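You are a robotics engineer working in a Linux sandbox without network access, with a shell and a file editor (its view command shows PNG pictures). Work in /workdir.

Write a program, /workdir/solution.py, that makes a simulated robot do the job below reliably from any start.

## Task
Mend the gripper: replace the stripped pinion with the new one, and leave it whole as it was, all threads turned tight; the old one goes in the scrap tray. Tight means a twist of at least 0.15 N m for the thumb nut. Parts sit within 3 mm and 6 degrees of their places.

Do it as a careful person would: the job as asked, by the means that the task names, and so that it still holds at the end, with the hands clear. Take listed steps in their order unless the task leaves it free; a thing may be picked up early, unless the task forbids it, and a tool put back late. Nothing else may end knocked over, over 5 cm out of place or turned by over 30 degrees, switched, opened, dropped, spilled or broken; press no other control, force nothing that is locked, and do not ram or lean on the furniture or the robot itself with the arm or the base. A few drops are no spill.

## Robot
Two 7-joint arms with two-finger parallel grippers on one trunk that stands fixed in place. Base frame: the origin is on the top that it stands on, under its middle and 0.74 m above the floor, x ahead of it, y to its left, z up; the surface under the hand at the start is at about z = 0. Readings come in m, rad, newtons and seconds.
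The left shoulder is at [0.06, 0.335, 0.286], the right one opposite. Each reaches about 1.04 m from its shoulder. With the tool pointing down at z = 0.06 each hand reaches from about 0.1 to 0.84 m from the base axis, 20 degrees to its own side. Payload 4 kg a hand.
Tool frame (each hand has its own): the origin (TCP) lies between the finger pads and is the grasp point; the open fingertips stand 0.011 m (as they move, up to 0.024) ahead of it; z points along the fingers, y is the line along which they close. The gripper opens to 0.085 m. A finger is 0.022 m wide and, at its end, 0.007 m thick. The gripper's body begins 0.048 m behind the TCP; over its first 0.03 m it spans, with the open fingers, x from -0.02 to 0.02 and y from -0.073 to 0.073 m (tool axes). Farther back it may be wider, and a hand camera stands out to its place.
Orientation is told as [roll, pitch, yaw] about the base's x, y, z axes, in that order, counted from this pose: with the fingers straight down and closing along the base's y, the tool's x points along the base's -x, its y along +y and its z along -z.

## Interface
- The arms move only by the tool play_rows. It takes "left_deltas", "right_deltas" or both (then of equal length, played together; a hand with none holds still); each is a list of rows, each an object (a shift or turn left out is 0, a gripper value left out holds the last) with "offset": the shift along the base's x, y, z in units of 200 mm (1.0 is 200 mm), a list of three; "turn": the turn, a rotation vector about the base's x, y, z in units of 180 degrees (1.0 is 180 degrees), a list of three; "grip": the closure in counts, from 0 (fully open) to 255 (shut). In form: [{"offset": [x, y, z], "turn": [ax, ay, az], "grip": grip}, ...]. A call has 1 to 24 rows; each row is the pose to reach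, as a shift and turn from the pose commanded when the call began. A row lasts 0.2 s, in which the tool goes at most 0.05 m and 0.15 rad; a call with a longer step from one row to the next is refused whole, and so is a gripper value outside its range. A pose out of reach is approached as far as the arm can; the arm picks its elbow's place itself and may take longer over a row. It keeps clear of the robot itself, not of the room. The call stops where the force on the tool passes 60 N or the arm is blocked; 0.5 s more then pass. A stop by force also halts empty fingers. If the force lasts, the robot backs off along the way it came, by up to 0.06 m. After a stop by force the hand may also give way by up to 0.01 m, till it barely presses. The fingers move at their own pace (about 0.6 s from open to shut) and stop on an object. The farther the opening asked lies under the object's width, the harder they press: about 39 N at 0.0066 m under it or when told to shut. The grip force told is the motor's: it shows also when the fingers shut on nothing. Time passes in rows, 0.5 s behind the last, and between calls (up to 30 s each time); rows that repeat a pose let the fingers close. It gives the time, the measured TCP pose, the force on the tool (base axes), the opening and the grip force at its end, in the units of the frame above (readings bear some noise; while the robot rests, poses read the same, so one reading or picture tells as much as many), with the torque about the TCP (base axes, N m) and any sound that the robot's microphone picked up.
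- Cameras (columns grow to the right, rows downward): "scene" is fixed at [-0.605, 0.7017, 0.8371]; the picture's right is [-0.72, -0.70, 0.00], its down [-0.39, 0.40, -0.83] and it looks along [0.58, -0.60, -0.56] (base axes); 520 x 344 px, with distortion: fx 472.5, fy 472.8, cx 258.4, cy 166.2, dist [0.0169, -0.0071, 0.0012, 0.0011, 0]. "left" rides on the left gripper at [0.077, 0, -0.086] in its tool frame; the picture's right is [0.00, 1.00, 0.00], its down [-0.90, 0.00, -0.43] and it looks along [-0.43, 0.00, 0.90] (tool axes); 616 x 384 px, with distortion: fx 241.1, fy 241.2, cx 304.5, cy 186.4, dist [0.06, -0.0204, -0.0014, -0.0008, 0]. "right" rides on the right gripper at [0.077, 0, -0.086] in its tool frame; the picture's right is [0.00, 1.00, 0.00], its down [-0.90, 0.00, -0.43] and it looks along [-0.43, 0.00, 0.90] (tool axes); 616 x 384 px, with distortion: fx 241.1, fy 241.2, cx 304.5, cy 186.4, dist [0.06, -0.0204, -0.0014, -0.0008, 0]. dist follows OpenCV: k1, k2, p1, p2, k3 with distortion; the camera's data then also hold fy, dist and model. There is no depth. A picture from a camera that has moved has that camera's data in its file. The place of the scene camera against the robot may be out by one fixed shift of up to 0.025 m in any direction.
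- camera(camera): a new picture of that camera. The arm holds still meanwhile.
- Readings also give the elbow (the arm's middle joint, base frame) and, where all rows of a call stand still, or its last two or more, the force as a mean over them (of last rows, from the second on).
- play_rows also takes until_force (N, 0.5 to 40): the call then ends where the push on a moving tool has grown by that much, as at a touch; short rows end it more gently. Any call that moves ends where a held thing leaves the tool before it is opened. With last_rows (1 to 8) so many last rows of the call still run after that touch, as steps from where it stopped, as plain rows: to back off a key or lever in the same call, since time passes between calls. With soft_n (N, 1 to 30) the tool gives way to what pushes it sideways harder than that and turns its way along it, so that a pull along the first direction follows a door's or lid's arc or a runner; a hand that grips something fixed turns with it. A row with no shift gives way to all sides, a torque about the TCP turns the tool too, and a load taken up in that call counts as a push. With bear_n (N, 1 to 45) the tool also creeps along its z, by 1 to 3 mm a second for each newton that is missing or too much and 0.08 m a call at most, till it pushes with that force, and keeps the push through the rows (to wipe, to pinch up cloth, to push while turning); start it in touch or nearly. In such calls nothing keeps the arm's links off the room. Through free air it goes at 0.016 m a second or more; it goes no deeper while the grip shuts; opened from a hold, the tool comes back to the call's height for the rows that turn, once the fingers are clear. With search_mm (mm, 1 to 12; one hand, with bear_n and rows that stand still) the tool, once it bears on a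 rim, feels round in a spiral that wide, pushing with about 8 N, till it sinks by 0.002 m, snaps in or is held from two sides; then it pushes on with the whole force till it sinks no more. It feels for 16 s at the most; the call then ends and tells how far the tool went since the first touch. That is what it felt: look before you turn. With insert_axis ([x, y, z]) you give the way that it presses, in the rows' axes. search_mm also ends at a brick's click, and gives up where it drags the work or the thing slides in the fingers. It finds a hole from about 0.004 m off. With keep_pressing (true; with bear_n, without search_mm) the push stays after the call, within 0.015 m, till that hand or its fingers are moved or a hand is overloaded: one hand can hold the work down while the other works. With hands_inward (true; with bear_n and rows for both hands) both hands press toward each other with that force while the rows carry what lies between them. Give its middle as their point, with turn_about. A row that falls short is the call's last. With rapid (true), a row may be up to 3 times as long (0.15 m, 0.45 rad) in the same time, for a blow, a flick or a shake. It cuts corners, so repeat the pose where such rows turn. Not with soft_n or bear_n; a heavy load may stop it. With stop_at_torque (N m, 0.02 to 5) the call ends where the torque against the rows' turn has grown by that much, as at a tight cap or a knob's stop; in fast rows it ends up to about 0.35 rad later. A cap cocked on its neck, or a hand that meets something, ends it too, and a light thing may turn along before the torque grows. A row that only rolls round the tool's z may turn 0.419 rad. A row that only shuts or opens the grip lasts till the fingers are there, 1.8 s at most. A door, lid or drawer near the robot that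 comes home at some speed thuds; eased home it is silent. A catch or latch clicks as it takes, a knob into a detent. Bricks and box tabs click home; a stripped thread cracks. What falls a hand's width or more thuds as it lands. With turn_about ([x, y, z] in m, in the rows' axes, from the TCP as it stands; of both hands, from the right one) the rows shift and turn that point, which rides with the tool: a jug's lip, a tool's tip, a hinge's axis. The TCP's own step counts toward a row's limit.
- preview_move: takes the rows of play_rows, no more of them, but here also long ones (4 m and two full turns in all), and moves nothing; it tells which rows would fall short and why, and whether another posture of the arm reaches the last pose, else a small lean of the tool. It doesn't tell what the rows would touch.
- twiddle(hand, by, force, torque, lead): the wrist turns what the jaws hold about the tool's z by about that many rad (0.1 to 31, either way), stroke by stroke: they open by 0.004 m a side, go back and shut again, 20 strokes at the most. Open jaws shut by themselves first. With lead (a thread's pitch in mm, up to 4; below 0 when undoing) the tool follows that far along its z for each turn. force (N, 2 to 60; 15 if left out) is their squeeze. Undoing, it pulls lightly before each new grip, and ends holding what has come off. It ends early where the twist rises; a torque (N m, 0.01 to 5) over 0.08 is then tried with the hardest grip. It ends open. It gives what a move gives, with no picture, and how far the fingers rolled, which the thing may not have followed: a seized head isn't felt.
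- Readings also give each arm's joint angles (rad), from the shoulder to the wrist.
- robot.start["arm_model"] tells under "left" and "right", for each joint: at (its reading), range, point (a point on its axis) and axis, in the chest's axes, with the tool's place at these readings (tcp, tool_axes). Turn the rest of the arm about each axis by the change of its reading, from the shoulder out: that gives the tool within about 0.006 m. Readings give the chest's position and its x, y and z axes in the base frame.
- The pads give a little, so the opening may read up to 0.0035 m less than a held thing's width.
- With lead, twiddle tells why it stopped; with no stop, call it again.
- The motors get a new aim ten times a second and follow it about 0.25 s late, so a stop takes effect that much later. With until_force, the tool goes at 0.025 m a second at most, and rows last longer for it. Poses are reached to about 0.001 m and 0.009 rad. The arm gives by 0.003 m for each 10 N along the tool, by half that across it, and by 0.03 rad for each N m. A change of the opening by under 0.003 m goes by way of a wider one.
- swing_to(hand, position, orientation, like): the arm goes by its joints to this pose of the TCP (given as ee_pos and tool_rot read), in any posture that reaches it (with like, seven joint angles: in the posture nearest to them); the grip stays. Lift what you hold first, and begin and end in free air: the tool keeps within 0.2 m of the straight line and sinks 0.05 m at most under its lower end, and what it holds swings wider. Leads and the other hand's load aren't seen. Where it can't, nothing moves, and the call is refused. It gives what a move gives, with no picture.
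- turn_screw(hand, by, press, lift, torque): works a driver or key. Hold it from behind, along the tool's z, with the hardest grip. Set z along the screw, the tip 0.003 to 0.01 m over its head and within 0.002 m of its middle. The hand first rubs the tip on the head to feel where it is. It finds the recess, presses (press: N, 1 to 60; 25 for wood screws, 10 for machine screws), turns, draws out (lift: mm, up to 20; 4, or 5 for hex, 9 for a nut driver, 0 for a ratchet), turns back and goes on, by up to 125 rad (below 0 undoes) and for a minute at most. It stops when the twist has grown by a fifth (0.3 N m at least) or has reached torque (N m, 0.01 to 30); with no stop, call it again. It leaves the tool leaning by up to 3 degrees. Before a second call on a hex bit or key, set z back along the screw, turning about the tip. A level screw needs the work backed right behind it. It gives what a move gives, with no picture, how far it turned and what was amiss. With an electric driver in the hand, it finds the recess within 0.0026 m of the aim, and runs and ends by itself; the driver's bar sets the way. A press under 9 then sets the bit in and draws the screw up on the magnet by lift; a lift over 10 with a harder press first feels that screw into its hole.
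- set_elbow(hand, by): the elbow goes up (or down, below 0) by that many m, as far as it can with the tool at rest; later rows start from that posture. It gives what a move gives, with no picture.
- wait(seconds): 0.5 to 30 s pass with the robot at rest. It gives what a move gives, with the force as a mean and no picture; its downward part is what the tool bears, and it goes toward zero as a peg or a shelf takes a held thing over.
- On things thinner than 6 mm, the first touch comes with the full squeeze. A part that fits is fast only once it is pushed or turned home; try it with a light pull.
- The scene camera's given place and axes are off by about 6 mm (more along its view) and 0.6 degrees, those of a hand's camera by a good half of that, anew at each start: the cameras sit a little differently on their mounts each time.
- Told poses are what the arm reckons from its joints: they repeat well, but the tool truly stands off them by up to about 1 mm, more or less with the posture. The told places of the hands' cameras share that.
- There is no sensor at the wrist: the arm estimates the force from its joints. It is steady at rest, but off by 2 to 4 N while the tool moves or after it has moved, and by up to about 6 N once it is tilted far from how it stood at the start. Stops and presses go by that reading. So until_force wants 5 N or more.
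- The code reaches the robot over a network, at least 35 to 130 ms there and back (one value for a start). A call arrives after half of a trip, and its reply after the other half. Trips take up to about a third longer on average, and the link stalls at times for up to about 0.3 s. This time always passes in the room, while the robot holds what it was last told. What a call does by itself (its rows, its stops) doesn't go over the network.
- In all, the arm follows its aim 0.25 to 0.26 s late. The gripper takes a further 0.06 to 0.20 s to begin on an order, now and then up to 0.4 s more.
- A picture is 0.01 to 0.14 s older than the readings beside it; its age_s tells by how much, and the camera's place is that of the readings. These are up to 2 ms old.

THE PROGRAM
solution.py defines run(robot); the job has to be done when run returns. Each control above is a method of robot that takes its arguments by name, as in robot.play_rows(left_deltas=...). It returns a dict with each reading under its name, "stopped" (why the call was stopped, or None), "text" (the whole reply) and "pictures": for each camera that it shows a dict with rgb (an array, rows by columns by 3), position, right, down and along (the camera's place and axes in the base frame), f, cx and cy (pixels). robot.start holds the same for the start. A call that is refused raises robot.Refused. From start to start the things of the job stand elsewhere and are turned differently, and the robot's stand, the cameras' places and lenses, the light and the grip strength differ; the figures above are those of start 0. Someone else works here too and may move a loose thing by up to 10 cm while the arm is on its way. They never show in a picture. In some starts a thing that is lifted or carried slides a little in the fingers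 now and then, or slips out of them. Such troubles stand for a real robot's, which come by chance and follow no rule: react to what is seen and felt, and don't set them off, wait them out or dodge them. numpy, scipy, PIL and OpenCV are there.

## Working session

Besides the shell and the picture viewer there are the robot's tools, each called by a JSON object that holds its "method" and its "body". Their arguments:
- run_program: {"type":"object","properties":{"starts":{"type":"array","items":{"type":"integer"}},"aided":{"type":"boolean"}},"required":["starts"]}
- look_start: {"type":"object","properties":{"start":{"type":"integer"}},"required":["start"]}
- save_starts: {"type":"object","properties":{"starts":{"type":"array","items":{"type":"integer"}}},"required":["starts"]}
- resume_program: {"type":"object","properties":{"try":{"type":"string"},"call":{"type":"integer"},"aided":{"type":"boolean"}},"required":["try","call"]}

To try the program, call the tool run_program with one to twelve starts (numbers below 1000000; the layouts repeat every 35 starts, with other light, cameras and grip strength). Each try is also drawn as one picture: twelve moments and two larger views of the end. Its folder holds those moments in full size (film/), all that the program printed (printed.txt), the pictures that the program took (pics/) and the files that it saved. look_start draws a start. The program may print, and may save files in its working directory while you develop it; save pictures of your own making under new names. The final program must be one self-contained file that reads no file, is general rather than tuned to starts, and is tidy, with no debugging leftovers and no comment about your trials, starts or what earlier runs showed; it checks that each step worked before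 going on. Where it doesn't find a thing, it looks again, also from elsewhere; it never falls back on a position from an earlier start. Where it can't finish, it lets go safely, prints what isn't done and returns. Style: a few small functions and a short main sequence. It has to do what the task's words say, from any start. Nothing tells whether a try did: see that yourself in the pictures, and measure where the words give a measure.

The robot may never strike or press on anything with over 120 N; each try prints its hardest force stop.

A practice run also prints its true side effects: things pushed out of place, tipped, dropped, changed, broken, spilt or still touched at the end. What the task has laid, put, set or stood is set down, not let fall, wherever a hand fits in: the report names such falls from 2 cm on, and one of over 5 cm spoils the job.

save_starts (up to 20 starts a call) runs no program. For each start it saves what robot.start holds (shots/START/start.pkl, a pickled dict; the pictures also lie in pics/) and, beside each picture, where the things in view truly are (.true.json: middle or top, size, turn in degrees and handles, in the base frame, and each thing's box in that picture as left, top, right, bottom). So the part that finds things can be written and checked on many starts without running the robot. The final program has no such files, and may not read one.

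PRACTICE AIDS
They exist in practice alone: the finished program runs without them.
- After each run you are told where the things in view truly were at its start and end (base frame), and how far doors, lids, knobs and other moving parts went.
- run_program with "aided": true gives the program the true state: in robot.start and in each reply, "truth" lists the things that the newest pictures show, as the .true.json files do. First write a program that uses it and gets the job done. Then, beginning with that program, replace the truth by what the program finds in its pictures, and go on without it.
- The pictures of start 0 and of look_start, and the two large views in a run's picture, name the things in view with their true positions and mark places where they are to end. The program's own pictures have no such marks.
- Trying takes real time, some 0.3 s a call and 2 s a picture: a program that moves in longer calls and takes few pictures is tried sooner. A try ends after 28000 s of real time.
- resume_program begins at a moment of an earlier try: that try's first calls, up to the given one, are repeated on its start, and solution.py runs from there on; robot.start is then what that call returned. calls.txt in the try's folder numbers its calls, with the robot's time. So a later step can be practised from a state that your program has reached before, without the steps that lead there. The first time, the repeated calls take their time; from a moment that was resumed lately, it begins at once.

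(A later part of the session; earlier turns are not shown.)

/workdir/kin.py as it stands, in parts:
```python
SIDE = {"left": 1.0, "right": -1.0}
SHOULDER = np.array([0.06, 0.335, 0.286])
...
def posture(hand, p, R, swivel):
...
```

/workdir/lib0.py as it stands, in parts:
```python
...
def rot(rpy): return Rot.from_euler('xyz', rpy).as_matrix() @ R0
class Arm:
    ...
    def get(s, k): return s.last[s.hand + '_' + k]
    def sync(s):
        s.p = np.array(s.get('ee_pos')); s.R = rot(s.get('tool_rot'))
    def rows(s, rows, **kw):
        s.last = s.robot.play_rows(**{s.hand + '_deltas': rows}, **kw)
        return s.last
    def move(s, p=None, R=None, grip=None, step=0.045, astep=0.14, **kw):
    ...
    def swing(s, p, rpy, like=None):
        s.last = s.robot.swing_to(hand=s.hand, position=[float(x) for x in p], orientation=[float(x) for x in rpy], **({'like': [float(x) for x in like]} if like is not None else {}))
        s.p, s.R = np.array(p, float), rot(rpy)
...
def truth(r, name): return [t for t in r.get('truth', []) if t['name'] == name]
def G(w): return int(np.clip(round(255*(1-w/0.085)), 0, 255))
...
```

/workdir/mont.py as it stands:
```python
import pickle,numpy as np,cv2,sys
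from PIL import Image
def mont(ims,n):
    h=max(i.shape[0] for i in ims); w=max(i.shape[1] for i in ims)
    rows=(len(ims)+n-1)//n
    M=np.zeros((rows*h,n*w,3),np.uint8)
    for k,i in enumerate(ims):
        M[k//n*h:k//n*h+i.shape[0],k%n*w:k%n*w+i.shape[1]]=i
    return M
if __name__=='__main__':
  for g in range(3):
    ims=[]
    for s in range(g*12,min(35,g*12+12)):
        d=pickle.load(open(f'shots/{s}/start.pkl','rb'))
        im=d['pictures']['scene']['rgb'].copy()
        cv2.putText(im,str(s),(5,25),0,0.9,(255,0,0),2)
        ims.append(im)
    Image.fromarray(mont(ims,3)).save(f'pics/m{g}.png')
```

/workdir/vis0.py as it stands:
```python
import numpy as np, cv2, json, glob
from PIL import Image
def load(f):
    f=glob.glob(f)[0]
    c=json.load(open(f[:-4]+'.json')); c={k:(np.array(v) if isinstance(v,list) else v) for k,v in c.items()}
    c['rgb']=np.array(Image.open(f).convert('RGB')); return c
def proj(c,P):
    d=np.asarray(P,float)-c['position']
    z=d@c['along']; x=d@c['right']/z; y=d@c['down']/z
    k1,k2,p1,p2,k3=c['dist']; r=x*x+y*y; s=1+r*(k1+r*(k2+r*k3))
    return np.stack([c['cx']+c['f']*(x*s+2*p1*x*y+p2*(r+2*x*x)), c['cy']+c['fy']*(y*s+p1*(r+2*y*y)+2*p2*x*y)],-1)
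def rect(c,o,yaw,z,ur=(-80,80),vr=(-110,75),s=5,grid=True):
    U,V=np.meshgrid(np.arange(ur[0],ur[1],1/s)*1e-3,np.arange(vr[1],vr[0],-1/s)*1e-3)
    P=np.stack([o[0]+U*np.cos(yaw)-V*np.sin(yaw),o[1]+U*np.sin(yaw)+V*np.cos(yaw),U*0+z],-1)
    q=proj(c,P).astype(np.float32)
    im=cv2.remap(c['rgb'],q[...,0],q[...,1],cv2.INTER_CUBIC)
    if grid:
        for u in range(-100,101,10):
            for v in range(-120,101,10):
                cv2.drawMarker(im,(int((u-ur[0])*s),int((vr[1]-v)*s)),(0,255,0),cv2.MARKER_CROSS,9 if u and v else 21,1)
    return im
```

View /workdir/pics/a.png

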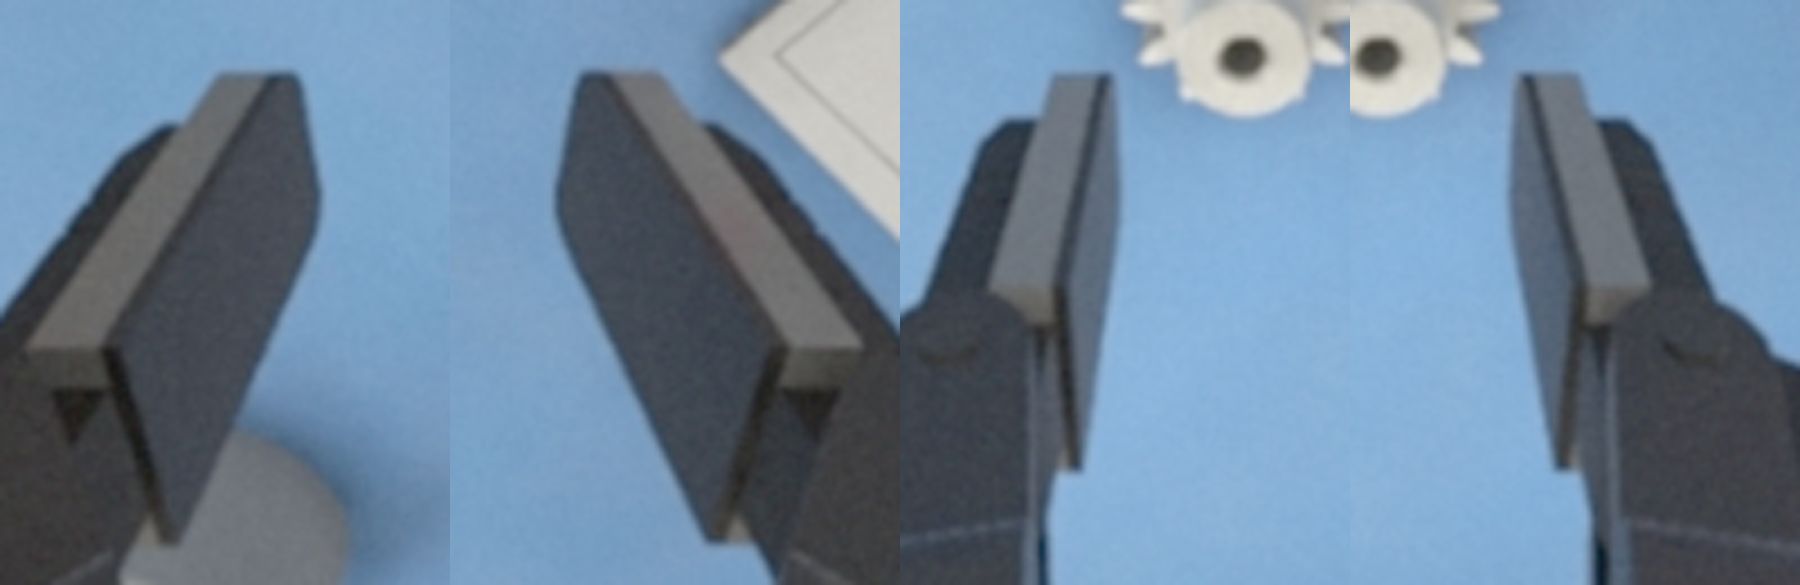

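```bash
cd /workdir && cat > t.py <<'E'
from lib0 import *
np.set_printoptions(precision=4,suppress=True,linewidth=200)
for s in range(0,35,3):
    d=pickle.load(open(f'shots/{s}/start.pkl','rb'))
    for h in ('left','right'):
        c=d['pictures'][h]; R=rot(d[h+'_tool_rot']); p=np.array(d[h+'_ee_pos'])
        rgb=c['rgb'].reshape(-1,3).astype(float); m=(rgb[:,2]>1.35*rgb[:,0]+10)&(rgb[:,2]>1.15*rgb[:,1])
        print(s,h[0],R.T@(np.array(c['position'])-p),R.T@np.array(c['along']),R.T@np.array(c['right']),c['f'],c['rgb'].shape[:2],d[h+'_gripper_width'],np.median(rgb[m],0) if m.sum()>500 else None)
print({k:(type(v),v if k!='rgb' else 0) for k,v in c.items()})
print(d['arm_model']['left'])
E
python3 t.py
```

```text
0 l [ 0.0766 -0.0002 -0.0856] [-0.4307 -0.0016  0.9024] [-0.0005  1.      0.0015] 241.1 (384, 616) 0.0852 [ 80. 122. 174.]
0 r [ 0.0763 -0.     -0.0865] [-0.4301 -0.0015  0.9028] [-0.      1.      0.0017] 241.1 (384, 616) 0.0852 [ 76. 117. 163.]
3 l [ 0.0768 -0.0005 -0.0859] [-0.4316  0.0021  0.9021] [ 0.0004  1.     -0.0022] 241.1 (384, 616) 0.0853 [ 76. 115. 162.]
3 r [ 0.077  -0.0002 -0.0866] [-0.4323  0.0007  0.9018] [-0.0001  1.     -0.0008] 241.1 (384, 616) 0.0853 [ 78. 121. 169.]
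6 l [ 0.0765 -0.0003 -0.0859] [-0.4312  0.0003  0.9022] [0.0007 1.     0.    ] 241.1 (384, 616) 0.0853 [ 84. 137. 196.]
6 r [ 0.0768 -0.0004 -0.0868] [-0.4312  0.0008  0.9023] [ 0.0007  1.     -0.0006] 241.1 (384, 616) 0.0853 [ 82. 131. 185.]
9 l [ 0.0767  0.     -0.0859] [-0.4299  0.0007  0.903 ] [ 0.0015  1.     -0.    ] 241.1 (384, 616) 0.0851 [ 75. 113. 159.]
9 r [ 0.0767  0.0001 -0.0866] [-0.4303  0.0004  0.9026] [0.0015 1.     0.0002] 241.1 (384, 616) 0.0851 [ 69. 108. 152.]
12 l [ 0.0768  0.0001 -0.0857] [-0.4304 -0.0016  0.9027] [-0.001   1.      0.0013] 241.1 (384, 616) 0.0852 [ 99. 151. 206.]
12 r [ 0.0769  0.0001 -0.0866] [-0.4305 -0.0012  0.9026] [-0.0015  1.      0.0007] 241.1 (384, 616) 0.0852 [ 76. 119. 172.]
15 l [ 0.0767 -0.0004 -0.086 ] [-0.4301 -0.0007  0.9027] [0.     1.     0.0008] 241.1 (384, 616) 0.0851 [ 64. 101. 141.]
15 r [ 0.0766 -0.0005 -0.0868] [-0.429  -0.0012  0.9034] [0.0001 1.     0.0014] 241.1 (384, 616) 0.0851 [ 83. 124. 169.]
18 l [ 0.0768 -0.0005 -0.0859] [-0.4309  0.      0.9024] [-0.0003  1.     -0.0001] 241.1 (384, 616) 0.0852 [ 66. 101. 141.]
18 r [ 0.0769 -0.0003 -0.0868] [-0.4297 -0.0002  0.9029] [-0.0013  1.0001 -0.0003] 241.1 (384, 616) 0.0852 [ 56.  91. 129.]
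21 l [ 0.077   0.0001 -0.0855] [-0.429   0.0002  0.9034] [-0.0008  1.     -0.0006] 241.1 (384, 616) 0.0851 [ 86. 131. 187.]
21 r [ 0.077   0.0004 -0.0868] [-0.43    0.0013  0.9029] [ 0.0001  1.     -0.0014] 241.1 (384, 616) 0.0851 [ 81. 122. 174.]
24 l [ 0.0767 -0.0002 -0.0859] [-0.432  -0.0007  0.9019] [0.0008 1.     0.0011] 241.1 (384, 616) 0.0853 [ 62.  97. 141.]
24 r [ 0.0769 -0.0001 -0.0868] [-0.4309 -0.001   0.9024] [-0.0004  1.      0.001 ] 241.1 (384, 616) 0.0853 [ 79. 128. 185.]
27 l [ 0.0768  0.0002 -0.0859] [-0.432  -0.0011  0.9019] [0.0008 1.     0.0016] 241.1 (384, 616) 0.0853 [ 89. 137. 192.]
27 r [ 0.0791  0.0005 -0.086 ] [-0.4318 -0.0009  0.902 ] [0.001  1.     0.0015] 241.1 (384, 616) 0.0853 [ 74. 116. 171.]
30 l [ 0.0771  0.0001 -0.0856] [-0.4318 -0.0002  0.902 ] [-0.0013  1.     -0.0004] 241.1 (384, 616) 0.0851 None
30 r [ 0.0767  0.0002 -0.0868] [-0.4306 -0.001   0.9026] [-0.0024  1.     -0.0001] 241.1 (384, 616) 0.0851 None
33 l [ 0.0771  0.0001 -0.0856] [-0.4307 -0.0001  0.9025] [0.     1.     0.0002] 241.1 (384, 616) 0.0851 [ 74. 115. 161.]
33 r [ 0.0769  0.     -0.0867] [-0.4303  0.0005  0.9027] [ 0.0008  1.     -0.    ] 241.1 (384, 616) 0.0851 [ 72. 115. 163.]
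{'position': (<class 'numpy.ndarray'>, array([0.2959, 0.0492, 0.4266])), 'right': (<class 'numpy.ndarray'>, array([0.0012, 1.    , 0.    ])), 'down': (<class 'numpy.ndarray'>, array([ 0.9018, -0.001 ,  0.4321])), 'along': (<class 'numpy.ndarray'>, array([ 0.4321, -0.0004, -0.9018])), 'f': (<class 'float'>, 241.1), 'cx': (<class 'float'>, 304.5), 'cy': (<class 'float'>, 186.4), 'fy': (<class 'float'>, 241.2), 'dist': (<class 'numpy.ndarray'>, array([ 0.06  , -0.0204, -0.0014, -0.0008,  0.    ])), 'model': (<class 'str'>, 'radial'), 'age_s': (<class 'float'>, 0.121), 'rgb': (<class 'numpy.ndarray'>, 0)}
{'at': [0.07959, 0.2159, 0.56723, 1.5975, -0.11659, 1.36136, -2.63876], 'range': [[-3.05433, 3.05433], [-2.19911, 2.19911], [-3.05433, 3.05433], [0.03491, 2.53073], [-3.05433, 3.05433], [-2.04204, 2.04204], [-3.05433, 3.05433]], 'point': [[0.06, 0.33, -0.1283], [0.0604, 0.3354, 0.0], [0.1059, 0.3381, 0.2055], [0.1537, 0.3289, 0.4103], [0.3354, 0.4213, 0.3665], [0.4264, 0.471, 0.3446], [0.4265, 0.4712, 0.1771]], 'axis': [[0.0, 0.0, -1.0], [0.0795, 0.9968, 0.0], [0.2136, -0.017, 0.9768], [-0.4561, 0.8824, 0.1151], [0.8579, 0.4704, -0.2067], [-0.4805, 0.877, 0.0014], [0.0004, 0.0018, -1.0]], 'slides': [False, False, False, False, False, False, False], 'tcp': [0.4266, 0.4714, 0.0351], 'tool_axes': [[-1.0, 0.0016, -0.0004], [0.0015, 1.0, 0.0018], [0.0004, 0.0018, -1.0]]}
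```

```bash
cd /workdir && cat > data.py <<'E'
from vis0 import *
import pickle,os
def survey(s):
    d=(glob.glob(f'runs/016_start{s}')+glob.glob(f'runs/017_start{s}'))[0]
    fs=sorted(glob.glob(d+'/pics/*.png'))
    T={}
    for t in pickle.load(open(d+'/truth.pkl','rb')): T.setdefault(t['name'],t)
    return [(f.split('_')[-1][:-4],load(f)) for f in fs],T
SURV=[0,2,4,7,9,11,12,13,15,17,19,20,21,23,25,27,28,30,31,34]
E
cat > t.py <<'E'
from data import *
np.set_printoptions(precision=2,suppress=True,linewidth=220)
for s in SURV[::2]:
    V,T=survey(s)
    w=T['window cover']; y=np.radians(w['yaw']); u=np.array([np.cos(y),np.sin(y),0]); v=np.array([-u[1],u[0],0]); o=np.array([*w['centre'][:2],0]); Z=np.array([0,0,1.])
    for n,c in (V[3],V[4],V[7]):
        rgb=c['rgb'].reshape(-1,3).astype(float); m=(rgb[:,2]>1.35*rgb[:,0]+10)&(rgb[:,2]>1.15*rgb[:,1]); t=np.median(rgb[m],0)
        W=c['rgb']*np.array([.42,.645,.9])/t
        def at(P,r=2,f=np.median):
            q=proj(c,P).round().astype(int)
            if not(3<q[0]<W.shape[1]-3 and 3<q[1]<W.shape[0]-3): return np.zeros(3)
            return f(W[q[1]-r:q[1]+r+1,q[0]-r:q[0]+r+1].reshape(-1,3),0)
        print(s,n[0],t.astype(int),'grey',at(o+.064*u+.02*Z,1),'red',at(o-.05*u+.03*Z,1),'teal',at(o+.016*v+.04*Z,1),'nut',at(o+.027*u+.054*Z,1),'tray',at(np.array(T['scrap tray'].get('top',T['scrap tray'].get('centre')))) if 'scrap tray' in T else 0,'pin',at(np.array(T['new pinion']['centre']),3,np.max))
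E
python3 t.py
```

```text
0 l [ 90 138 195] grey [0.91 0.96 0.98] red [0.62 0.28 0.28] teal [0.45 0.65 0.76] nut [0.16 0.15 0.14] tray [1.   0.79 0.11] pin [1.19 1.19 1.17]
0 r [ 77 119 165] grey [0.77 0.78 0.79] red [0.32 0.18 0.19] teal [0.43 0.64 0.76] nut [0.12 0.12 0.11] tray [1.   0.79 0.08] pin [1.11 1.09 1.  ]
0 s [ 73 114 159] grey [0.52 0.76 0.88] red [0.6  0.37 0.32] teal [0.15 0.16 0.15] nut [0.1 0.1 0.1] tray [1.1  0.87 0.15] pin [0.94 0.92 0.87]
4 l [ 67 107 154] grey [1.07 1.05 0.99] red [1.01 0.37 0.31] teal [0.48 0.67 0.76] nut [0.12 0.12 0.11] tray [1.17 0.92 0.16] pin [1.32 1.29 1.21]
4 r [ 76 117 164] grey [1.02 1.01 0.97] red [0.63 0.38 0.35] teal [0.49 0.64 0.75] nut [0.07 0.07 0.06] tray [1.1  0.88 0.26] pin [1.27 1.27 1.27]
4 s [ 73 115 164] grey [0.95 0.98 0.96] red [1.07 0.33 0.23] teal [0.44 0.66 0.76] nut [0.14 0.13 0.12] tray [1.12 0.88 0.15] pin [1.01 1.01 0.95]
9 l [ 81 122 171] grey [0.05 0.05 0.03] red [0.92 0.31 0.22] teal [0.44 0.67 0.78] nut [0.05 0.05 0.03] tray [1.14 0.91 0.16] pin [0.58 0.56 0.57]
9 r [ 70 109 152] grey [0.83 0.88 0.94] red [0.62 0.31 0.25] teal [0.46 0.68 0.81] nut [0.12 0.11 0.11] tray [1.11 0.87 0.14] pin [0.55 0.53 0.5 ]
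9 s [ 78 122 175] grey [1. 1. 1.] red [0.87 0.3  0.23] teal [0.48 0.6  0.65] nut [0.1  0.12 0.14] tray [1.17 0.92 0.15] pin [1.37 1.35 1.31]
12 l [ 88 136 186] grey [0.98 0.98 0.96] red [0.99 0.35 0.27] teal [0.47 0.62 0.7 ] nut [0.13 0.13 0.13] tray [1.07 0.85 0.19] pin [0.82 0.82 0.84]
12 r [ 77 121 174] grey [1.07 1.08 1.02] red [1.08 0.34 0.22] teal [0.58 0.75 0.87] nut [0.13 0.12 0.12] tray [1.07 0.84 0.2 ] pin [0.33 0.33 0.32]
12 s [ 84 122 166] grey [0.46 0.6  0.73] red [0.3  0.43 0.49] teal [0.47 0.53 0.54] nut [0.45 0.66 0.91] tray [1.11 0.88 0.14] pin [0.97 1.02 1.07]
15 l [ 78 123 169] grey [0.43 0.47 0.52] red [0.93 0.3  0.24] teal [0.54 0.71 0.81] nut [0.13 0.13 0.12] tray [1.17 0.93 0.17] pin [1.28 1.3  1.3 ]
15 r [ 95 142 191] grey [0.92 0.91 0.87] red [0.89 0.28 0.19] teal [0.46 0.66 0.75] nut [0.08 0.08 0.08] tray [1.07 0.85 0.15] pin [1.13 1.11 1.06]
15 s [ 78 119 161] grey [0.59 0.6  0.62] red [0.46 0.65 0.77] teal [0.68 0.66 0.63] nut [0.44 0.64 0.75] tray [1.06 0.82 0.12] pin [1.   0.98 0.96]
19 l [ 66 106 160] grey [0.99 0.98 0.9 ] red [0.87 0.58 0.53] teal [0.39 0.49 0.58] nut [0.08 0.09 0.1 ] tray [1.16 0.9  0.16] pin [0.86 0.83 0.77]
19 r [ 81 131 187] grey [0.99 0.97 0.93] red [0.66 0.38 0.43] teal [0.49 0.62 0.72] nut [0.18 0.17 0.16] tray [1.07 0.84 0.18] pin [1.1  1.06 1.01]
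19 s [ 67 107 154] grey [0.47 0.63 0.75] red [0.53 0.34 0.28] teal [0.43 0.63 0.74] nut [0.19 0.22 0.24] tray [1.12 0.89 0.16] pin [1.37 1.33 1.27]
21 r [ 79 119 170] grey [0.16 0.21 0.24] red [0.79 0.75 0.71] teal [0.23 0.31 0.37] nut [0.24 0.34 0.39] tray [1.14 0.91 0.16] pin [0.47 0.46 0.42]
21 l [ 86 129 183] grey [0.93 0.96 0.94] red [0.79 0.32 0.28] teal [0.43 0.6  0.7 ] nut [0.09 0.1  0.11] tray [1.08 0.88 0.25] pin [1.04 1.04 1.  ]
21 s [ 80 125 177] grey [0.3  0.44 0.64] red [0.44 0.64 0.76] teal [0.48 0.63 0.72] nut [0.47 0.67 0.78] tray [1.13 0.89 0.27] pin [1.09 1.06 1.03]
25 r [ 74 114 166] grey [1.02 1.   0.93] red [0.99 0.37 0.31] teal [0.43 0.63 0.75] nut [0.08 0.08 0.07] tray [0. 0. 0.] pin [0.46 0.44 0.41]
25 l [ 75 117 169] grey [0.72 0.8  0.87] red [0.88 0.41 0.36] teal [0.68 0.67 0.53] nut [0.5  0.5  0.51] tray [1.14 0.91 0.19] pin [1.43 1.41 1.36]
25 s [ 80 123 174] grey [0.81 0.82 0.77] red [0.67 0.66 0.71] teal [0.35 0.39 0.47] nut [0.51 0.55 0.51] tray [0.81 0.8  0.76] pin [1.27 1.29 1.3 ]
28 r [ 76 121 169] grey [0.89 0.93 0.95] red [0.91 0.3  0.22] teal [0.46 0.65 0.75] nut [0.1  0.1  0.09] tray [0.98 0.76 0.11] pin [1.35 1.33 1.27]
28 l [ 84 133 184] grey [0.92 0.91 0.85] red [0.92 0.3  0.22] teal [0.43 0.58 0.65] nut [0.12 0.11 0.1 ] tray [0.9 0.7 0.1] pin [1.26 1.22 1.16]
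28 s [ 69 113 162] grey [0.68 0.62 0.6 ] red [0.4  0.45 0.49] teal [0.46 0.63 0.75] nut [0.68 0.62 0.46] tray [0.96 0.74 0.1 ] pin [0.46 0.68 0.96]
31 r [ 76 111 153] grey [1.11 1.09 1.01] red [1.03 0.31 0.21] teal [0.44 0.59 0.68] nut [0.07 0.06 0.05] tray [1.13 0.88 0.14] pin [1.17 1.16 1.09]
31 l [ 93 144 204] grey [0.97 0.97 0.92] red [0.9  0.66 0.61] teal [0.44 0.62 0.73] nut [0.11 0.12 0.12] tray [1.07 0.85 0.2 ] pin [1.14 1.13 1.12]
31 s [ 70 113 162] grey [1.07 0.97 0.91] red [0.96 0.29 0.19] teal [0.81 0.74 0.53] nut [0.13 0.12 0.12] tray [1.13 0.88 0.14] pin [0.99 0.98 0.93]
```

```bash
mkdir -p /workdir/src && cd /workdir && cat > src/a_base.py <<'E'
"""Replace the stripped pinion of a small rack-and-pinion gripper with the new one.

Lengths are in metres and angles in radians, in the robot's base frame unless said otherwise.
"""
from collections import namedtuple

import cv2
import numpy as np
from scipy.spatial.transform import Rotation

X, Y, Z = np.eye(3)
TOOL_DOWN = np.diag([-1.0, 1.0, -1.0])


class Setback(Exception):
    """A step did not work out."""


class Pose(namedtuple("Pose", "p R")):
    """A place p and the matrix R whose columns are the axes."""

    def __matmul__(self, other):
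        return Pose(self.at(other.p), self.R @ other.R)

    def at(self, local):
        return self.p + np.asarray(local) @ self.R.T

    def inverse(self):
        return Pose(-self.p @ self.R, self.R.T)

    def shifted(self, by):
        return Pose(self.p + by, self.R)

    def turned(self, by):
        return Pose(self.p, spin(by) @ self.R)

    def nudged(self, step):
        return self.shifted(step[:3]).turned(step[3:])

    def towards(self, other, share):
        return self.nudged(share * self.step_to(other))

    def step_to(self, other):
        return np.r_[other.p - self.p, Rotation.from_matrix(other.R @ self.R.T).as_rotvec()]

    @property
    def yaw(self):
        return np.arctan2(self.R[1, 0] - self.R[0, 1], self.R[0, 0] + self.R[1, 1])


def spin(vector):
    return Rotation.from_rotvec(vector).as_matrix()


def upright(p, yaw=0.0):
    return Pose(np.array(p, float), spin(yaw * Z))


def length(vectors):
    return np.linalg.norm(vectors, axis=-1)


def unit(vectors):
    return vectors / (length(vectors)[..., None] + 1e-12)


def wrapped(angle, period=2 * np.pi):
    return (angle + period / 2) % period - period / 2


def fingertip(opening):
    """How far the fingertips stand ahead of the TCP."""
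    return np.sqrt(0.0571 ** 2 - (opening / 2 - 0.0049) ** 2) - 0.0333


E
cat > src/b_shapes.py <<'E'
# ------------------------------------------------------------------ outlines of the things

# Points along an outline: on the upper and the lower rim of its wall, with the wall's normal.
Outline = namedtuple("Outline", "upper lower normal")


def joined(*outlines):
    return Outline(*map(np.concatenate, zip(*outlines)))


def wall(corners, low, high, gap=2.5):
    """The outline along corners (mm), which run anticlockwise round the material."""
    pieces = []
    for a, b in zip(corners, corners[1:]):
        a, b = np.r_[a, 0.0], np.r_[b, 0.0]
        count = max(1, round(length(b - a) / gap))
        points = a + (np.arange(count)[:, None] + 0.5) / count * (b - a)
        normals = np.tile(unit(np.cross(b - a, Z)), (count, 1))
        pieces.append(Outline((points + high * Z) / 1000, (points + low * Z) / 1000, normals))
    return joined(*pieces)


def box(x, y, low, high, gap=2.5):
    return wall([(-x, -y), (x, -y), (x, y), (-x, y), (-x, -y)], low, high, gap)


def ring(radius, low, high, count=36):
    """The outline of a cylinder (mm); that of a hole if the radius is negative."""
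    angles = np.arange(count) * 2 * np.pi / count
    normals = np.c_[np.cos(angles), np.sin(angles), np.zeros(count)]
    return Outline((radius * normals + high * Z) / 1000, (radius * normals + low * Z) / 1000, normals)


def teeth():
    flanks = []
    for k in range(12):
        corners = np.array([(13.5, -2.0), (17.3, -0.7), (17.3, 0.7), (13.5, 2.0)])
        flanks.append(wall(list(corners @ spin(k * np.pi / 6 * Z)[:2, :2].T), 10, 10, gap=2))
    return joined(*flanks)


def pads(opening):
    """The edges of the finger pads that the hand's camera sees against the background."""
    tip, pieces = fingertip(opening), []
    for side in (-1, 1):
        inner, outer = side * opening / 2, side * (opening / 2 + 0.0072)
        for a, b, normal, count in (
                ((0.011, inner + side * 0.002, tip), (0.011, outer - side * 0.001, tip), Z, 14),
                ((0.008, inner, tip), (-0.008, inner, tip), -side * Y, 14),
                ((-0.011, inner, tip - 0.003), (-0.011, inner, tip - 0.033), -side * Y, 24),
                ((0.011, outer, tip - 0.001), (0.011, outer, tip - 0.006), side * Y, 8)):
            points = np.linspace(a, b, count)
            pieces.append(Outline(points, points, np.tile(normal, (count, 1))))
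    return joined(*pieces)


BODY = joined(wall([(-70, 25), (-70, -50), (-58, -50)], 0, 20),
              wall([(58, -50), (70, -50), (70, 25)], 0, 20),
              wall([(70, 26), (70, 33.5), (28, 33.5)], 0, 30),
              wall([(-28, 33.5), (-70, 33.5), (-70, 26)], 0, 30))
LONG_RACK = wall([(-55, 25), (-55, -48), (-27, -48), (-27, -97), (-17, -97), (-17, -38), (-44.5, -38),
                  (-44.5, 18)], 20, 30, gap=4)
SHORT_RACK = wall([(44.5, -26), (44.5, -38), (17, -38), (17, -97), (27, -97), (27, -48), (55, -48),
                   (55, -18)], 20, 30, gap=4)


E
cat > src/c_vision.py <<'E'
# ------------------------------------------------------------------ pictures

# Colours once a picture is balanced on the table's blue, and the mixes of red, green and blue
# in which each kind of thing stands out from what lies round it.
COLOURS = {"table": (0.42, 0.655, 0.945), "pale": (1.0, 1.0, 1.0), "red": (0.95, 0.3, 0.23),
           "teal": (0.45, 0.66, 0.8), "yellow": (1.1, 0.88, 0.16), "tan": (0.75, 0.6, 0.33)}
MIXES = {"pale": (1.8, 0, -0.8), "red": (1.3, -1.3, 0), "teal": (0, 9.0, -6.24), "yellow": (0, 1, -1),
         "tan": (1.2, 0, -1.2), "dark": (-0.45, -0.45, -0.45)}


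class View:
    """A picture with its camera; `fix` corrects the camera's told pose, in its own axes."""

    def __init__(self, picture, fix=upright((0, 0, 0))):
        axes = np.column_stack([picture[k] for k in ("right", "down", "along")])
        self.told = Pose(np.array(picture["position"], float), Rotation.from_matrix(axes).as_matrix())
        self.camera = self.told @ fix
        self.focal = np.array([picture["f"], picture["fy"]])
        self.centre = np.array([picture["cx"], picture["cy"]])
        self.dist = picture["dist"]
        rgb = np.asarray(picture["rgb"], np.float32)
        blue = rgb[(rgb[..., 2] > 1.5 * rgb[..., 0] + 10) & (rgb[..., 2] > 1.2 * rgb[..., 1])]
        table = np.median(blue, axis=0) if len(blue) > 1500 else np.array([77, 119, 168])
        self.rgb = (rgb * COLOURS["table"] / table).astype(np.float32)
        self.open = np.ones(rgb.shape[:2], np.float32)
        self.labels = self._labels()

    def _labels(self):
        rgb = cv2.GaussianBlur(self.rgb, (0, 0), 0.8)
        total = rgb.sum(2, keepdims=True) + 1e-3
        apart = [length(rgb / total - np.array(c) / sum(c)) for c in COLOURS.values()]
        return np.where(total[..., 0] < 0.7, len(COLOURS), np.argmin(apart, axis=0))

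    def mask(self, colour):
        return (self.labels == [*COLOURS, "dark"].index(colour)).astype(np.float32)

    def mix(self, colour):
        return self.rgb @ np.float32(MIXES[colour])

    def pixels(self, points):
        local = (points - self.camera.p) @ self.camera.R
        flat = np.clip(local[..., :2] / np.maximum(local[..., 2:], 1e-3), -1.6, 1.6)
        x, y = flat[..., 0], flat[..., 1]
        k1, k2, p1, p2, k3 = self.dist
        r = x * x + y * y
        scale = 1 + r * (k1 + r * (k2 + r * k3))
        bent = np.stack([x * scale + 2 * p1 * x * y + p2 * (r + 2 * x * x),
                         y * scale + 2 * p2 * x * y + p1 * (r + 2 * y * y)], -1)
        return self.centre + self.focal * bent

    def read(self, image, points):
        """The image's values where a two-dimensional array of points shows."""
        return cv2.remap(image, self.pixels(points).astype(np.float32), None, cv2.INTER_LINEAR)

    def pixel_size(self, point):
        return length(point - self.camera.p) / self.focal[0]


def silhouette(view, outline, pose):
    """Of each wall the rim that bounds the thing in this view."""
    facing = np.sum((pose.inverse().at(view.camera.p) - outline.upper) * outline.normal, axis=1) > 0
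    return np.where(facing[:, None], outline.lower, outline.upper)


def edge_steps(view, image, outline, pose, reach):
    """A function that gives, for steps away from the pose, how the image drops across each edge."""
    points, normals = silhouette(view, outline, pose) @ pose.R.T, outline.normal @ pose.R.T
    shown = view.read(view.open, (pose.p + points)[None])[0] > 0.99
    points, normals = points[shown], normals[shown] * reach
    image = cv2.GaussianBlur(image, (0, 0), max(0.7, 0.5 * reach / view.pixel_size(pose.p)))

    def drops(steps):
        if len(points) == 0:
            return np.zeros((len(steps), 0))
        turns, places = spin(steps[:, 3:]).transpose(0, 2, 1), pose.p + steps[:, None, :3]
        inner, outer = (view.read(image, places + (points + side * normals) @ turns) for side in (-1, 1))
        return inner - outer
    return drops


def climb(score, spread, rounds=10, count=160):
    """The step of highest score, by drawing ever closer samples round the best ones."""
    random = np.random.default_rng(0)
    mean, scatter = np.zeros(len(spread)), np.diag(spread)
    for _ in range(rounds):
        tries = mean + random.standard_normal((count, len(scatter))) @ scatter
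        best = tries[np.argsort(-score(tries))[:count // 8]]
        mean, scatter = best.mean(0), (best - mean) / np.sqrt(len(best))
    return mean


def fit(view, outlines, pose, free, reaches=(3.0, 1.5, 0.8)):
    """Pull coloured outlines onto the picture's edges.

    `free` weighs the six ways in which the pose may change; `reaches` are in pixels. Gives the
    pose and the share of the outlines that found an edge.
    """
    for reach in np.array(reaches) * view.pixel_size(pose.p):
        edges = [edge_steps(view, view.mix(colour), outline, pose, reach) for colour, outline in outlines]

        def drops(steps):
            return np.hstack([edge(steps) for edge in edges])
        step = climb(lambda steps: drops(steps).sum(1), reach * np.array(free))
        pose = pose.nudged(step)
    found = drops(step[None])[0] > 0.12
    return pose, found.sum() / max(len(found), 0.3 * sum(len(o.upper) for _, o in outlines))


E
cat > t.py <<'E'
exec(''.join(open(f'src/{f}.py').read() for f in ('a_base','b_shapes','c_vision')))
import pickle,time
from PIL import Image
from mont import mont
np.set_printoptions(precision=2,suppress=True,linewidth=220)
def rot(rpy): return Rotation.from_euler('xyz', rpy).as_matrix() @ TOOL_DOWN
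ims=[];A=[]
for s in range(35):
    d=pickle.load(open(f'shots/{s}/start.pkl','rb'))
    for h in ('left','right'):
        v=View(d['pictures'][h]); tool=Pose(np.array(d[h+'_ee_pos']),rot(d[h+'_tool_rot']))
        o=pads(d[h+'_gripper_width']); t=time.time()
        P,q=fit(v,[('dark',o)],tool,(1,1,1,0,0,0),(10,5,2.5))
        P,q=fit(v,[('dark',o)],P,(1,1,1,0,0,10),(1.5,.8))
        st=tool.step_to(P); A.append([*(st[:3]@tool.R*1000),np.degrees(st[5]),q])
        if s<6:
            print(s,h,np.array(A[-1]),round(time.time()-t,2))
            im=cv2.resize((255*(d['pictures'][h]['rgb']/255.)**.6).astype(np.uint8),None,fx=3,fy=3,interpolation=cv2.INTER_CUBIC)
            for p in v.pixels(P.at(o.upper)): cv2.circle(im,tuple(((p+.5)*3-.5).round().astype(int)),1,(255,0,0),-1)
            ims.append(np.hstack([im[600:1080,450:780],im[600:1080,1080:1410]]))
A=np.array(A); print(A[0::2].mean(0),A[0::2].std(0),A[1::2].mean(0),A[1::2].std(0),np.sort(A[:,4])[:8], np.abs(A).max(0))
Image.fromarray(mont(ims[:6],3)).save('pics/a.png')
E
python3 t.py
```

```text
0 left [-2.7  -1.84  0.69  0.11  0.68] 0.1
0 right [-1.04 -3.81  1.77  0.58  0.67] 0.1
1 left [ 0.23 -2.3   3.8   0.67  0.75] 0.1
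1 right [ 4.74 -0.03 -6.69  0.07  0.67] 0.1
2 left [ 4.14 -2.01  0.09 -0.39  0.59] 0.1
2 right [-1.15 -1.33 -3.86 -0.36  0.68] 0.1
3 left [ 0.17 -0.34  0.74 -0.12  0.53] 0.1
3 right [ 2.96  1.11 -1.32 -0.03  0.64] 0.1
4 left [ 0.51 -0.59  1.75  0.18  0.63] 0.1
4 right [-2.56  3.14  6.93 -0.07  0.65] 0.1
5 left [-0.28 -0.91  5.19 -0.13  0.76] 0.1
5 right [-3.03  1.58  1.29  0.23  0.62] 0.1
[ 1.26 -0.31  0.59  0.04  0.64] [2.35 2.16 3.69 0.56 0.04] [ 0.73 -0.3   0.41  0.15  0.65] [2.56 2.51 3.49 0.32 0.05] [0.53 0.56 0.58 0.59 0.61 0.62 0.62 0.62] [ 7.5   5.79 10.25  1.74  0.88]
```

View /workdir/pics/a.png

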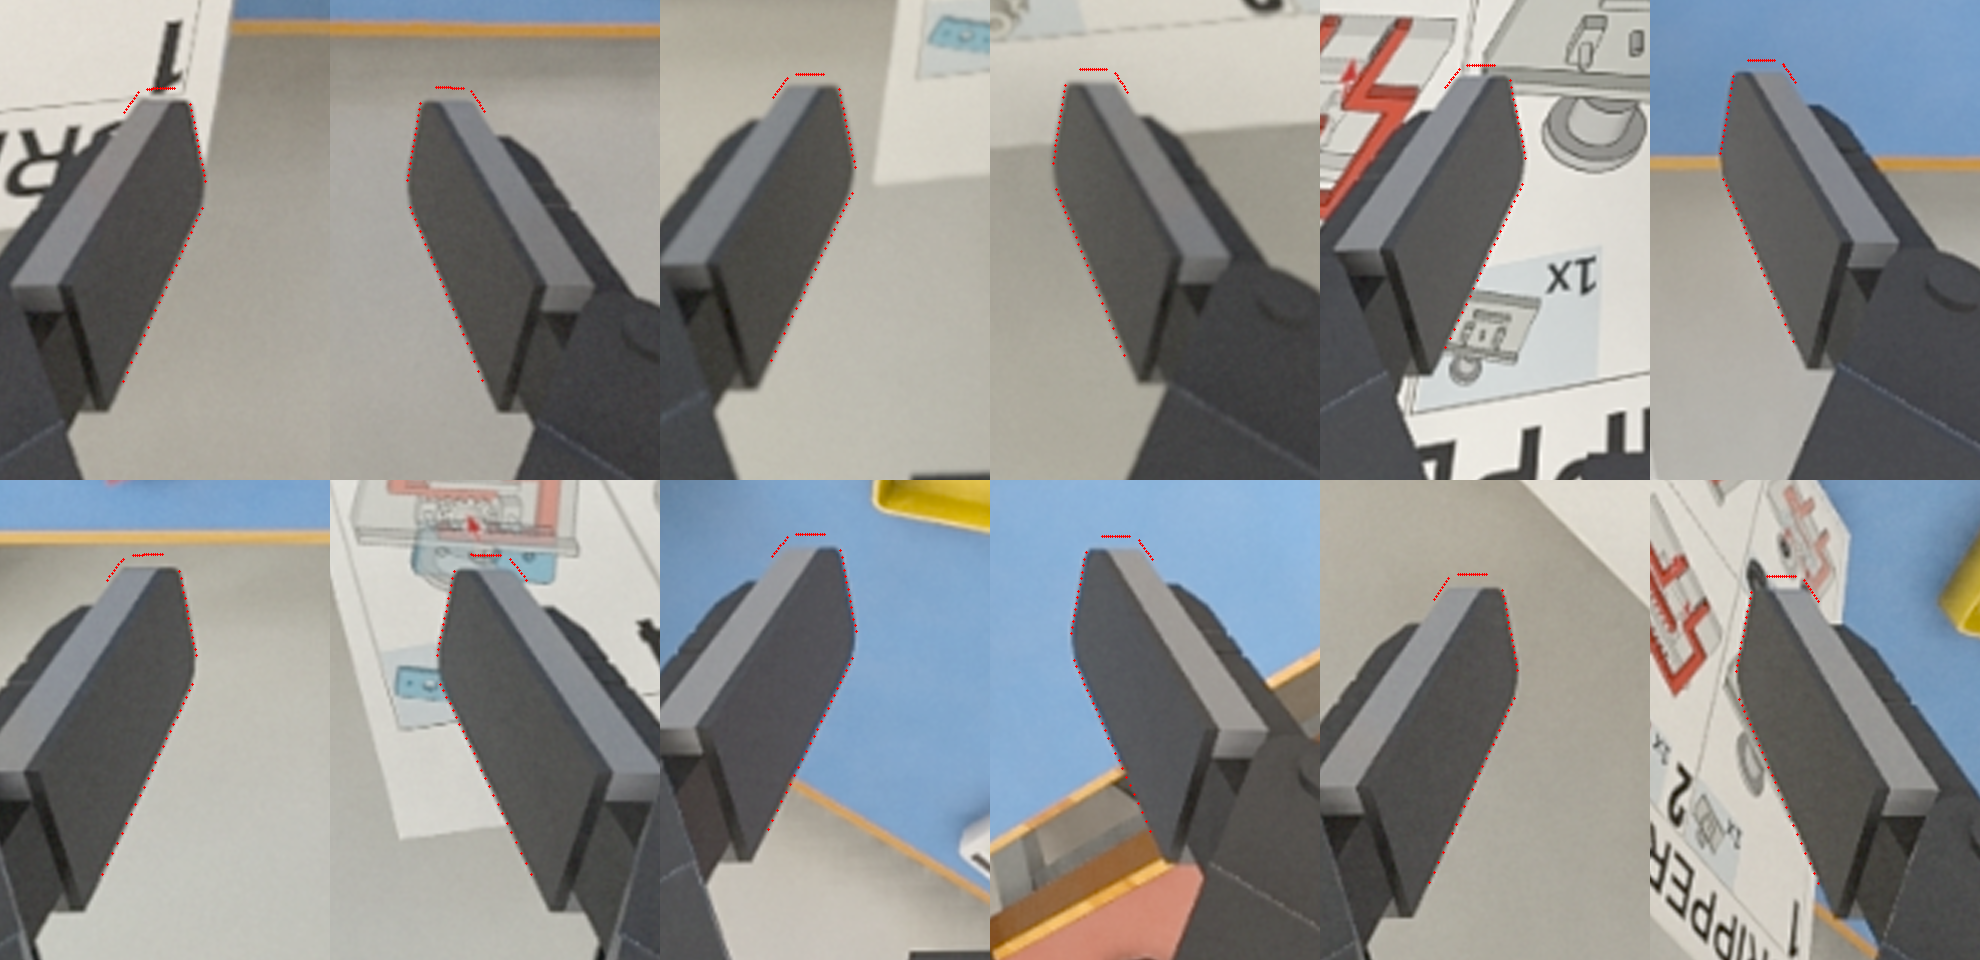

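```bash
cd /workdir && cat > pre.py <<'E'
import glob
exec(''.join(open(f).read() for f in sorted(glob.glob('/workdir/src/[a-y]_*.py'))))
import pickle,time,json
from PIL import Image
from mont import mont
from vis0 import load
np.set_printoptions(precision=2,suppress=True,linewidth=220)
def rot(rpy): return Rotation.from_euler('xyz', rpy).as_matrix() @ TOOL_DOWN
def draw(v,rgb,pts,box=None,s=3,gamma=.7):
    im=cv2.resize((255*(rgb/255.)**gamma).astype(np.uint8),None,fx=s,fy=s,interpolation=cv2.INTER_CUBIC)
    for p in v.pixels(pts): cv2.circle(im,tuple(((p+.5)*s-.5).round().astype(int)),1,(0,255,0),-1)
    if box is not None:
        x0,y0,x1,y1=[max(0,int(b*s)) for b in box]; im=im[y0:y1,x0:x1]
    return im
from scipy.ndimage import map_coordinates
def offsets(v,img,P,N,rng=3.0):
    """sub-pixel edge positions: returns (pixel found, pixel normal, strength); tangent taken from N's perpendicular is supplied by caller"""
    q=v.pixels(P); n=N
    t=np.arange(-rng,rng+.01,.1)
    S=q[:,None]+t[None,:,None]*n[:,None]
    g=cv2.GaussianBlur(img,(0,0),.7)
    val=map_coordinates(g,[S[...,1],S[...,0]],order=3,mode='nearest')
    d=-np.gradient(val,.1,axis=1); k=d.argmax(1)
    return q+t[k][:,None]*n,d.max(1)*((k>0)&(k<len(t)-1))
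E
cat > t.py <<'E'
from pre import *
from scipy.optimize import least_squares
def segs(w,g):
    a,t,tilt,dw=g; tip=fingertip(w); out=[]
    for s in (-1,1):
        i=s*(w/2+dw); o=s*(w/2+dw+t); k=s*tilt
        out+=[((a,i+s*.0025,tip),(a,o-s*.001,tip),Z,8),((.006,i,tip),(-.006,i,tip),-s*Y,10),((-a,i+k*.004,tip-.004),(-a,i+k*.033,tip-.033),-s*Y,20),((a,o+k*.001,tip-.001),(a,o+k*.006,tip-.006),s*Y,6)]
    P=np.vstack([np.linspace(a,b,n) for a,b,N,n in out]); T=np.vstack([np.tile(unit(np.subtract(b,a)),(n,1)) for a,b,N,n in out]); N=np.vstack([np.tile(N,(n,1)) for a,b,N,n in out])
    return P,T,N
A=[]
for s in range(35):
    d=pickle.load(open(f'shots/{s}/start.pkl','rb'))
    for h in ('left','right'):
        v=View(d['pictures'][h]); tool=Pose(np.array(d[h+'_ee_pos']),rot(d[h+'_tool_rot'])); w=d[h+'_gripper_width']
        P0,q=fit(v,[('dark',pads(w))],tool,(1,1,1,0,0,0),(10,5,2.5))
        x=np.r_[(tool.step_to(P0)[:3]@tool.R)+[-.0012,0,0],0,.0097,.0072,0,0]
        def pts(x):
            P,T,N=segs(w,x[4:]); F=tool@upright(x[:3],x[3]); return F.at(P),T@F.R.T,N@F.R.T
        for r in (4,2.5,1.5):
            P,T,N=pts(x); t=unit(v.pixels(P+1e-4*T)-v.pixels(P)); n=t[:,::-1]*[1,-1]; n*=np.sign(((v.pixels(P+1e-4*N)-v.pixels(P))*n).sum(1))[:,None]
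            f,st=offsets(v,v.mix('dark'),P,n,r); ok=st>.05
            res=lambda x: np.r_[(((v.pixels(pts(x)[0])-f)*n).sum(1))[ok],x[7]*1e5]
            R=least_squares(res,x,loss='soft_l1',f_scale=.15,x_scale=[1e-3]*3+[.01,1e-3,1e-3,.01,1e-3]); x=R.x
        A.append([*x[:3]*1000,np.degrees(x[3]),*x[4:6]*1000,x[6],np.median(np.abs(R.fun)),ok.mean()])
A=np.array(A); np.set_printoptions(precision=3); print(A[:10]); print(A.mean(0),np.median(A,0),A.std(0),sep='\n'); print(np.corrcoef(A[:,:7].T)); print(A[0::2].mean(0),A[1::2].mean(0))
E
python3 t.py
```

```text
[[-3.844 -1.793  0.809  0.038  9.758  8.15   0.002  0.096  0.989]
 [-2.175 -3.775  1.944 -0.397  9.751  8.119  0.003  0.184  1.   ]
 [-0.795 -2.33   4.068 -0.632  9.729  8.319 -0.002  0.114  0.989]
 [ 3.574  0.043 -6.556  0.12   9.735  8.413 -0.002  0.09   1.   ]
 [ 3.034 -2.028  0.169  0.319  9.696  8.37  -0.004  0.075  0.818]
 [-2.366 -1.369 -3.676  0.256  9.727  8.452 -0.001  0.09   0.977]
 [-1.001 -0.307  0.909  0.141  9.76   8.128  0.001  0.084  0.852]
 [ 1.565  1.063 -1.117 -0.042  9.579  8.429 -0.003  0.078  0.864]
 [-0.688 -0.591  1.9   -0.225  9.65   8.281 -0.002  0.079  0.92 ]
 [-3.651  3.108  6.967 -0.028  9.667  8.275 -0.003  0.092  1.   ]]
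[-0.157 -0.321  0.799 -0.112  9.698  8.26  -0.001  0.097  0.966]
[-0.274 -0.303  0.551 -0.116  9.698  8.277 -0.002  0.095  1.   ]
[2.453 2.334 3.689 0.287 0.062 0.125 0.002 0.019 0.054]
[[ 1.    -0.009 -0.364 -0.058  0.162  0.37  -0.202]
 [-0.009  1.     0.13   0.203 -0.014  0.028 -0.378]
 [-0.364  0.13   1.    -0.027  0.192 -0.424 -0.17 ]
 [-0.058  0.203 -0.027  1.     0.139 -0.009 -0.041]
 [ 0.162 -0.014  0.192  0.139  1.    -0.113  0.391]
 [ 0.37   0.028 -0.424 -0.009 -0.113  1.    -0.186]
 [-0.202 -0.378 -0.17  -0.041  0.391 -0.186  1.   ]]
[ 0.096 -0.344  0.924 -0.102  9.691  8.274 -0.001  0.095  0.956] [-0.41  -0.298  0.674 -0.122  9.705  8.246 -0.001  0.099  0.977]
```

```bash
cd /workdir && cat > e13.py <<'E'
def run(robot):
    arms = {h: Arm(robot, h) for h in SIDE}
    D = []
    b = truth(robot.start, 'window cover')[0]; o = np.array([*b['centre'][:2], 0]); yaw = np.radians(b['yaw'])
    h = 'left' if o[1] < 0.05 or o[0] > 0.3 else 'right'; k = 'right' if h == 'left' else 'left'
    a = arms[h]
    for x in arms.values(): x.move([x.p[0], x.p[1], 0.37]); x.sync()
    def go(h, p, yaw, sw=0):
        q = posture(h, np.array(p), rot([0, 0, yaw]), sw)[0]; arms[h].swing(p, [0, 0, yaw], q)
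    def shot(tag):
        r = robot.camera(camera=h)
        D.append(dict(tag=tag, pic=r['pictures'][h], truth=r['truth'], p=a.get('ee_pos'), rpy=a.get('tool_rot'), w=a.get('gripper_width'), cmd=(a.p.copy(), a.R.copy()), q=a.get('joint angles')))
    if o[0] < 0.3: go(k, [0.30, SIDE[k]*0.5, 0.40], np.pi + SIDE[k]*0.6)
    go(h, [0.30, SIDE[h]*0.19, 0.40], np.pi); shot('far')
    d = o - SHOULDER*[1, SIDE[h], 1]; az = np.arctan2(d[1], d[0]) + np.pi
    go(h, [o[0], o[1], 0.37], az, 0.2); shot('high')
    psi = yaw + np.pi*np.round((az - yaw)/np.pi)
    for dpsi, z, w in ((0, .11, .085), (0, .16, .052), (0, .10, .036), (0, .10, .028)):
        R = rot([0, 0, psi + dpsi]); a.move(o + z*Z - 0.03*R[:, 0], R, grip=G(w)); a.rows([{}]*2); shot('view')
    for dpsi in (-1.5, 0, 1.5):
        R = rot([0, 0, az + dpsi]); a.move(o + .11*Z - 0.03*R[:, 0], R, grip=G(.085)); shot('view')
    R = rot([0, 0, psi]); a.move(o + .13*Z, R); shot('servo')
    for target in (o + .085*Z, o + .085*Z + 0.027*R[:, 0]):
        a.move(target); shot('servo')
        for i in range(3):
            e = target - np.array(a.get('ee_pos'))
            a.move(a.p + e); shot('corr')
    pickle.dump(D, open('D.pkl', 'wb'))
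E
cat lib0.py kin.py e13.py > solution.py
```

```text
(no output)
```

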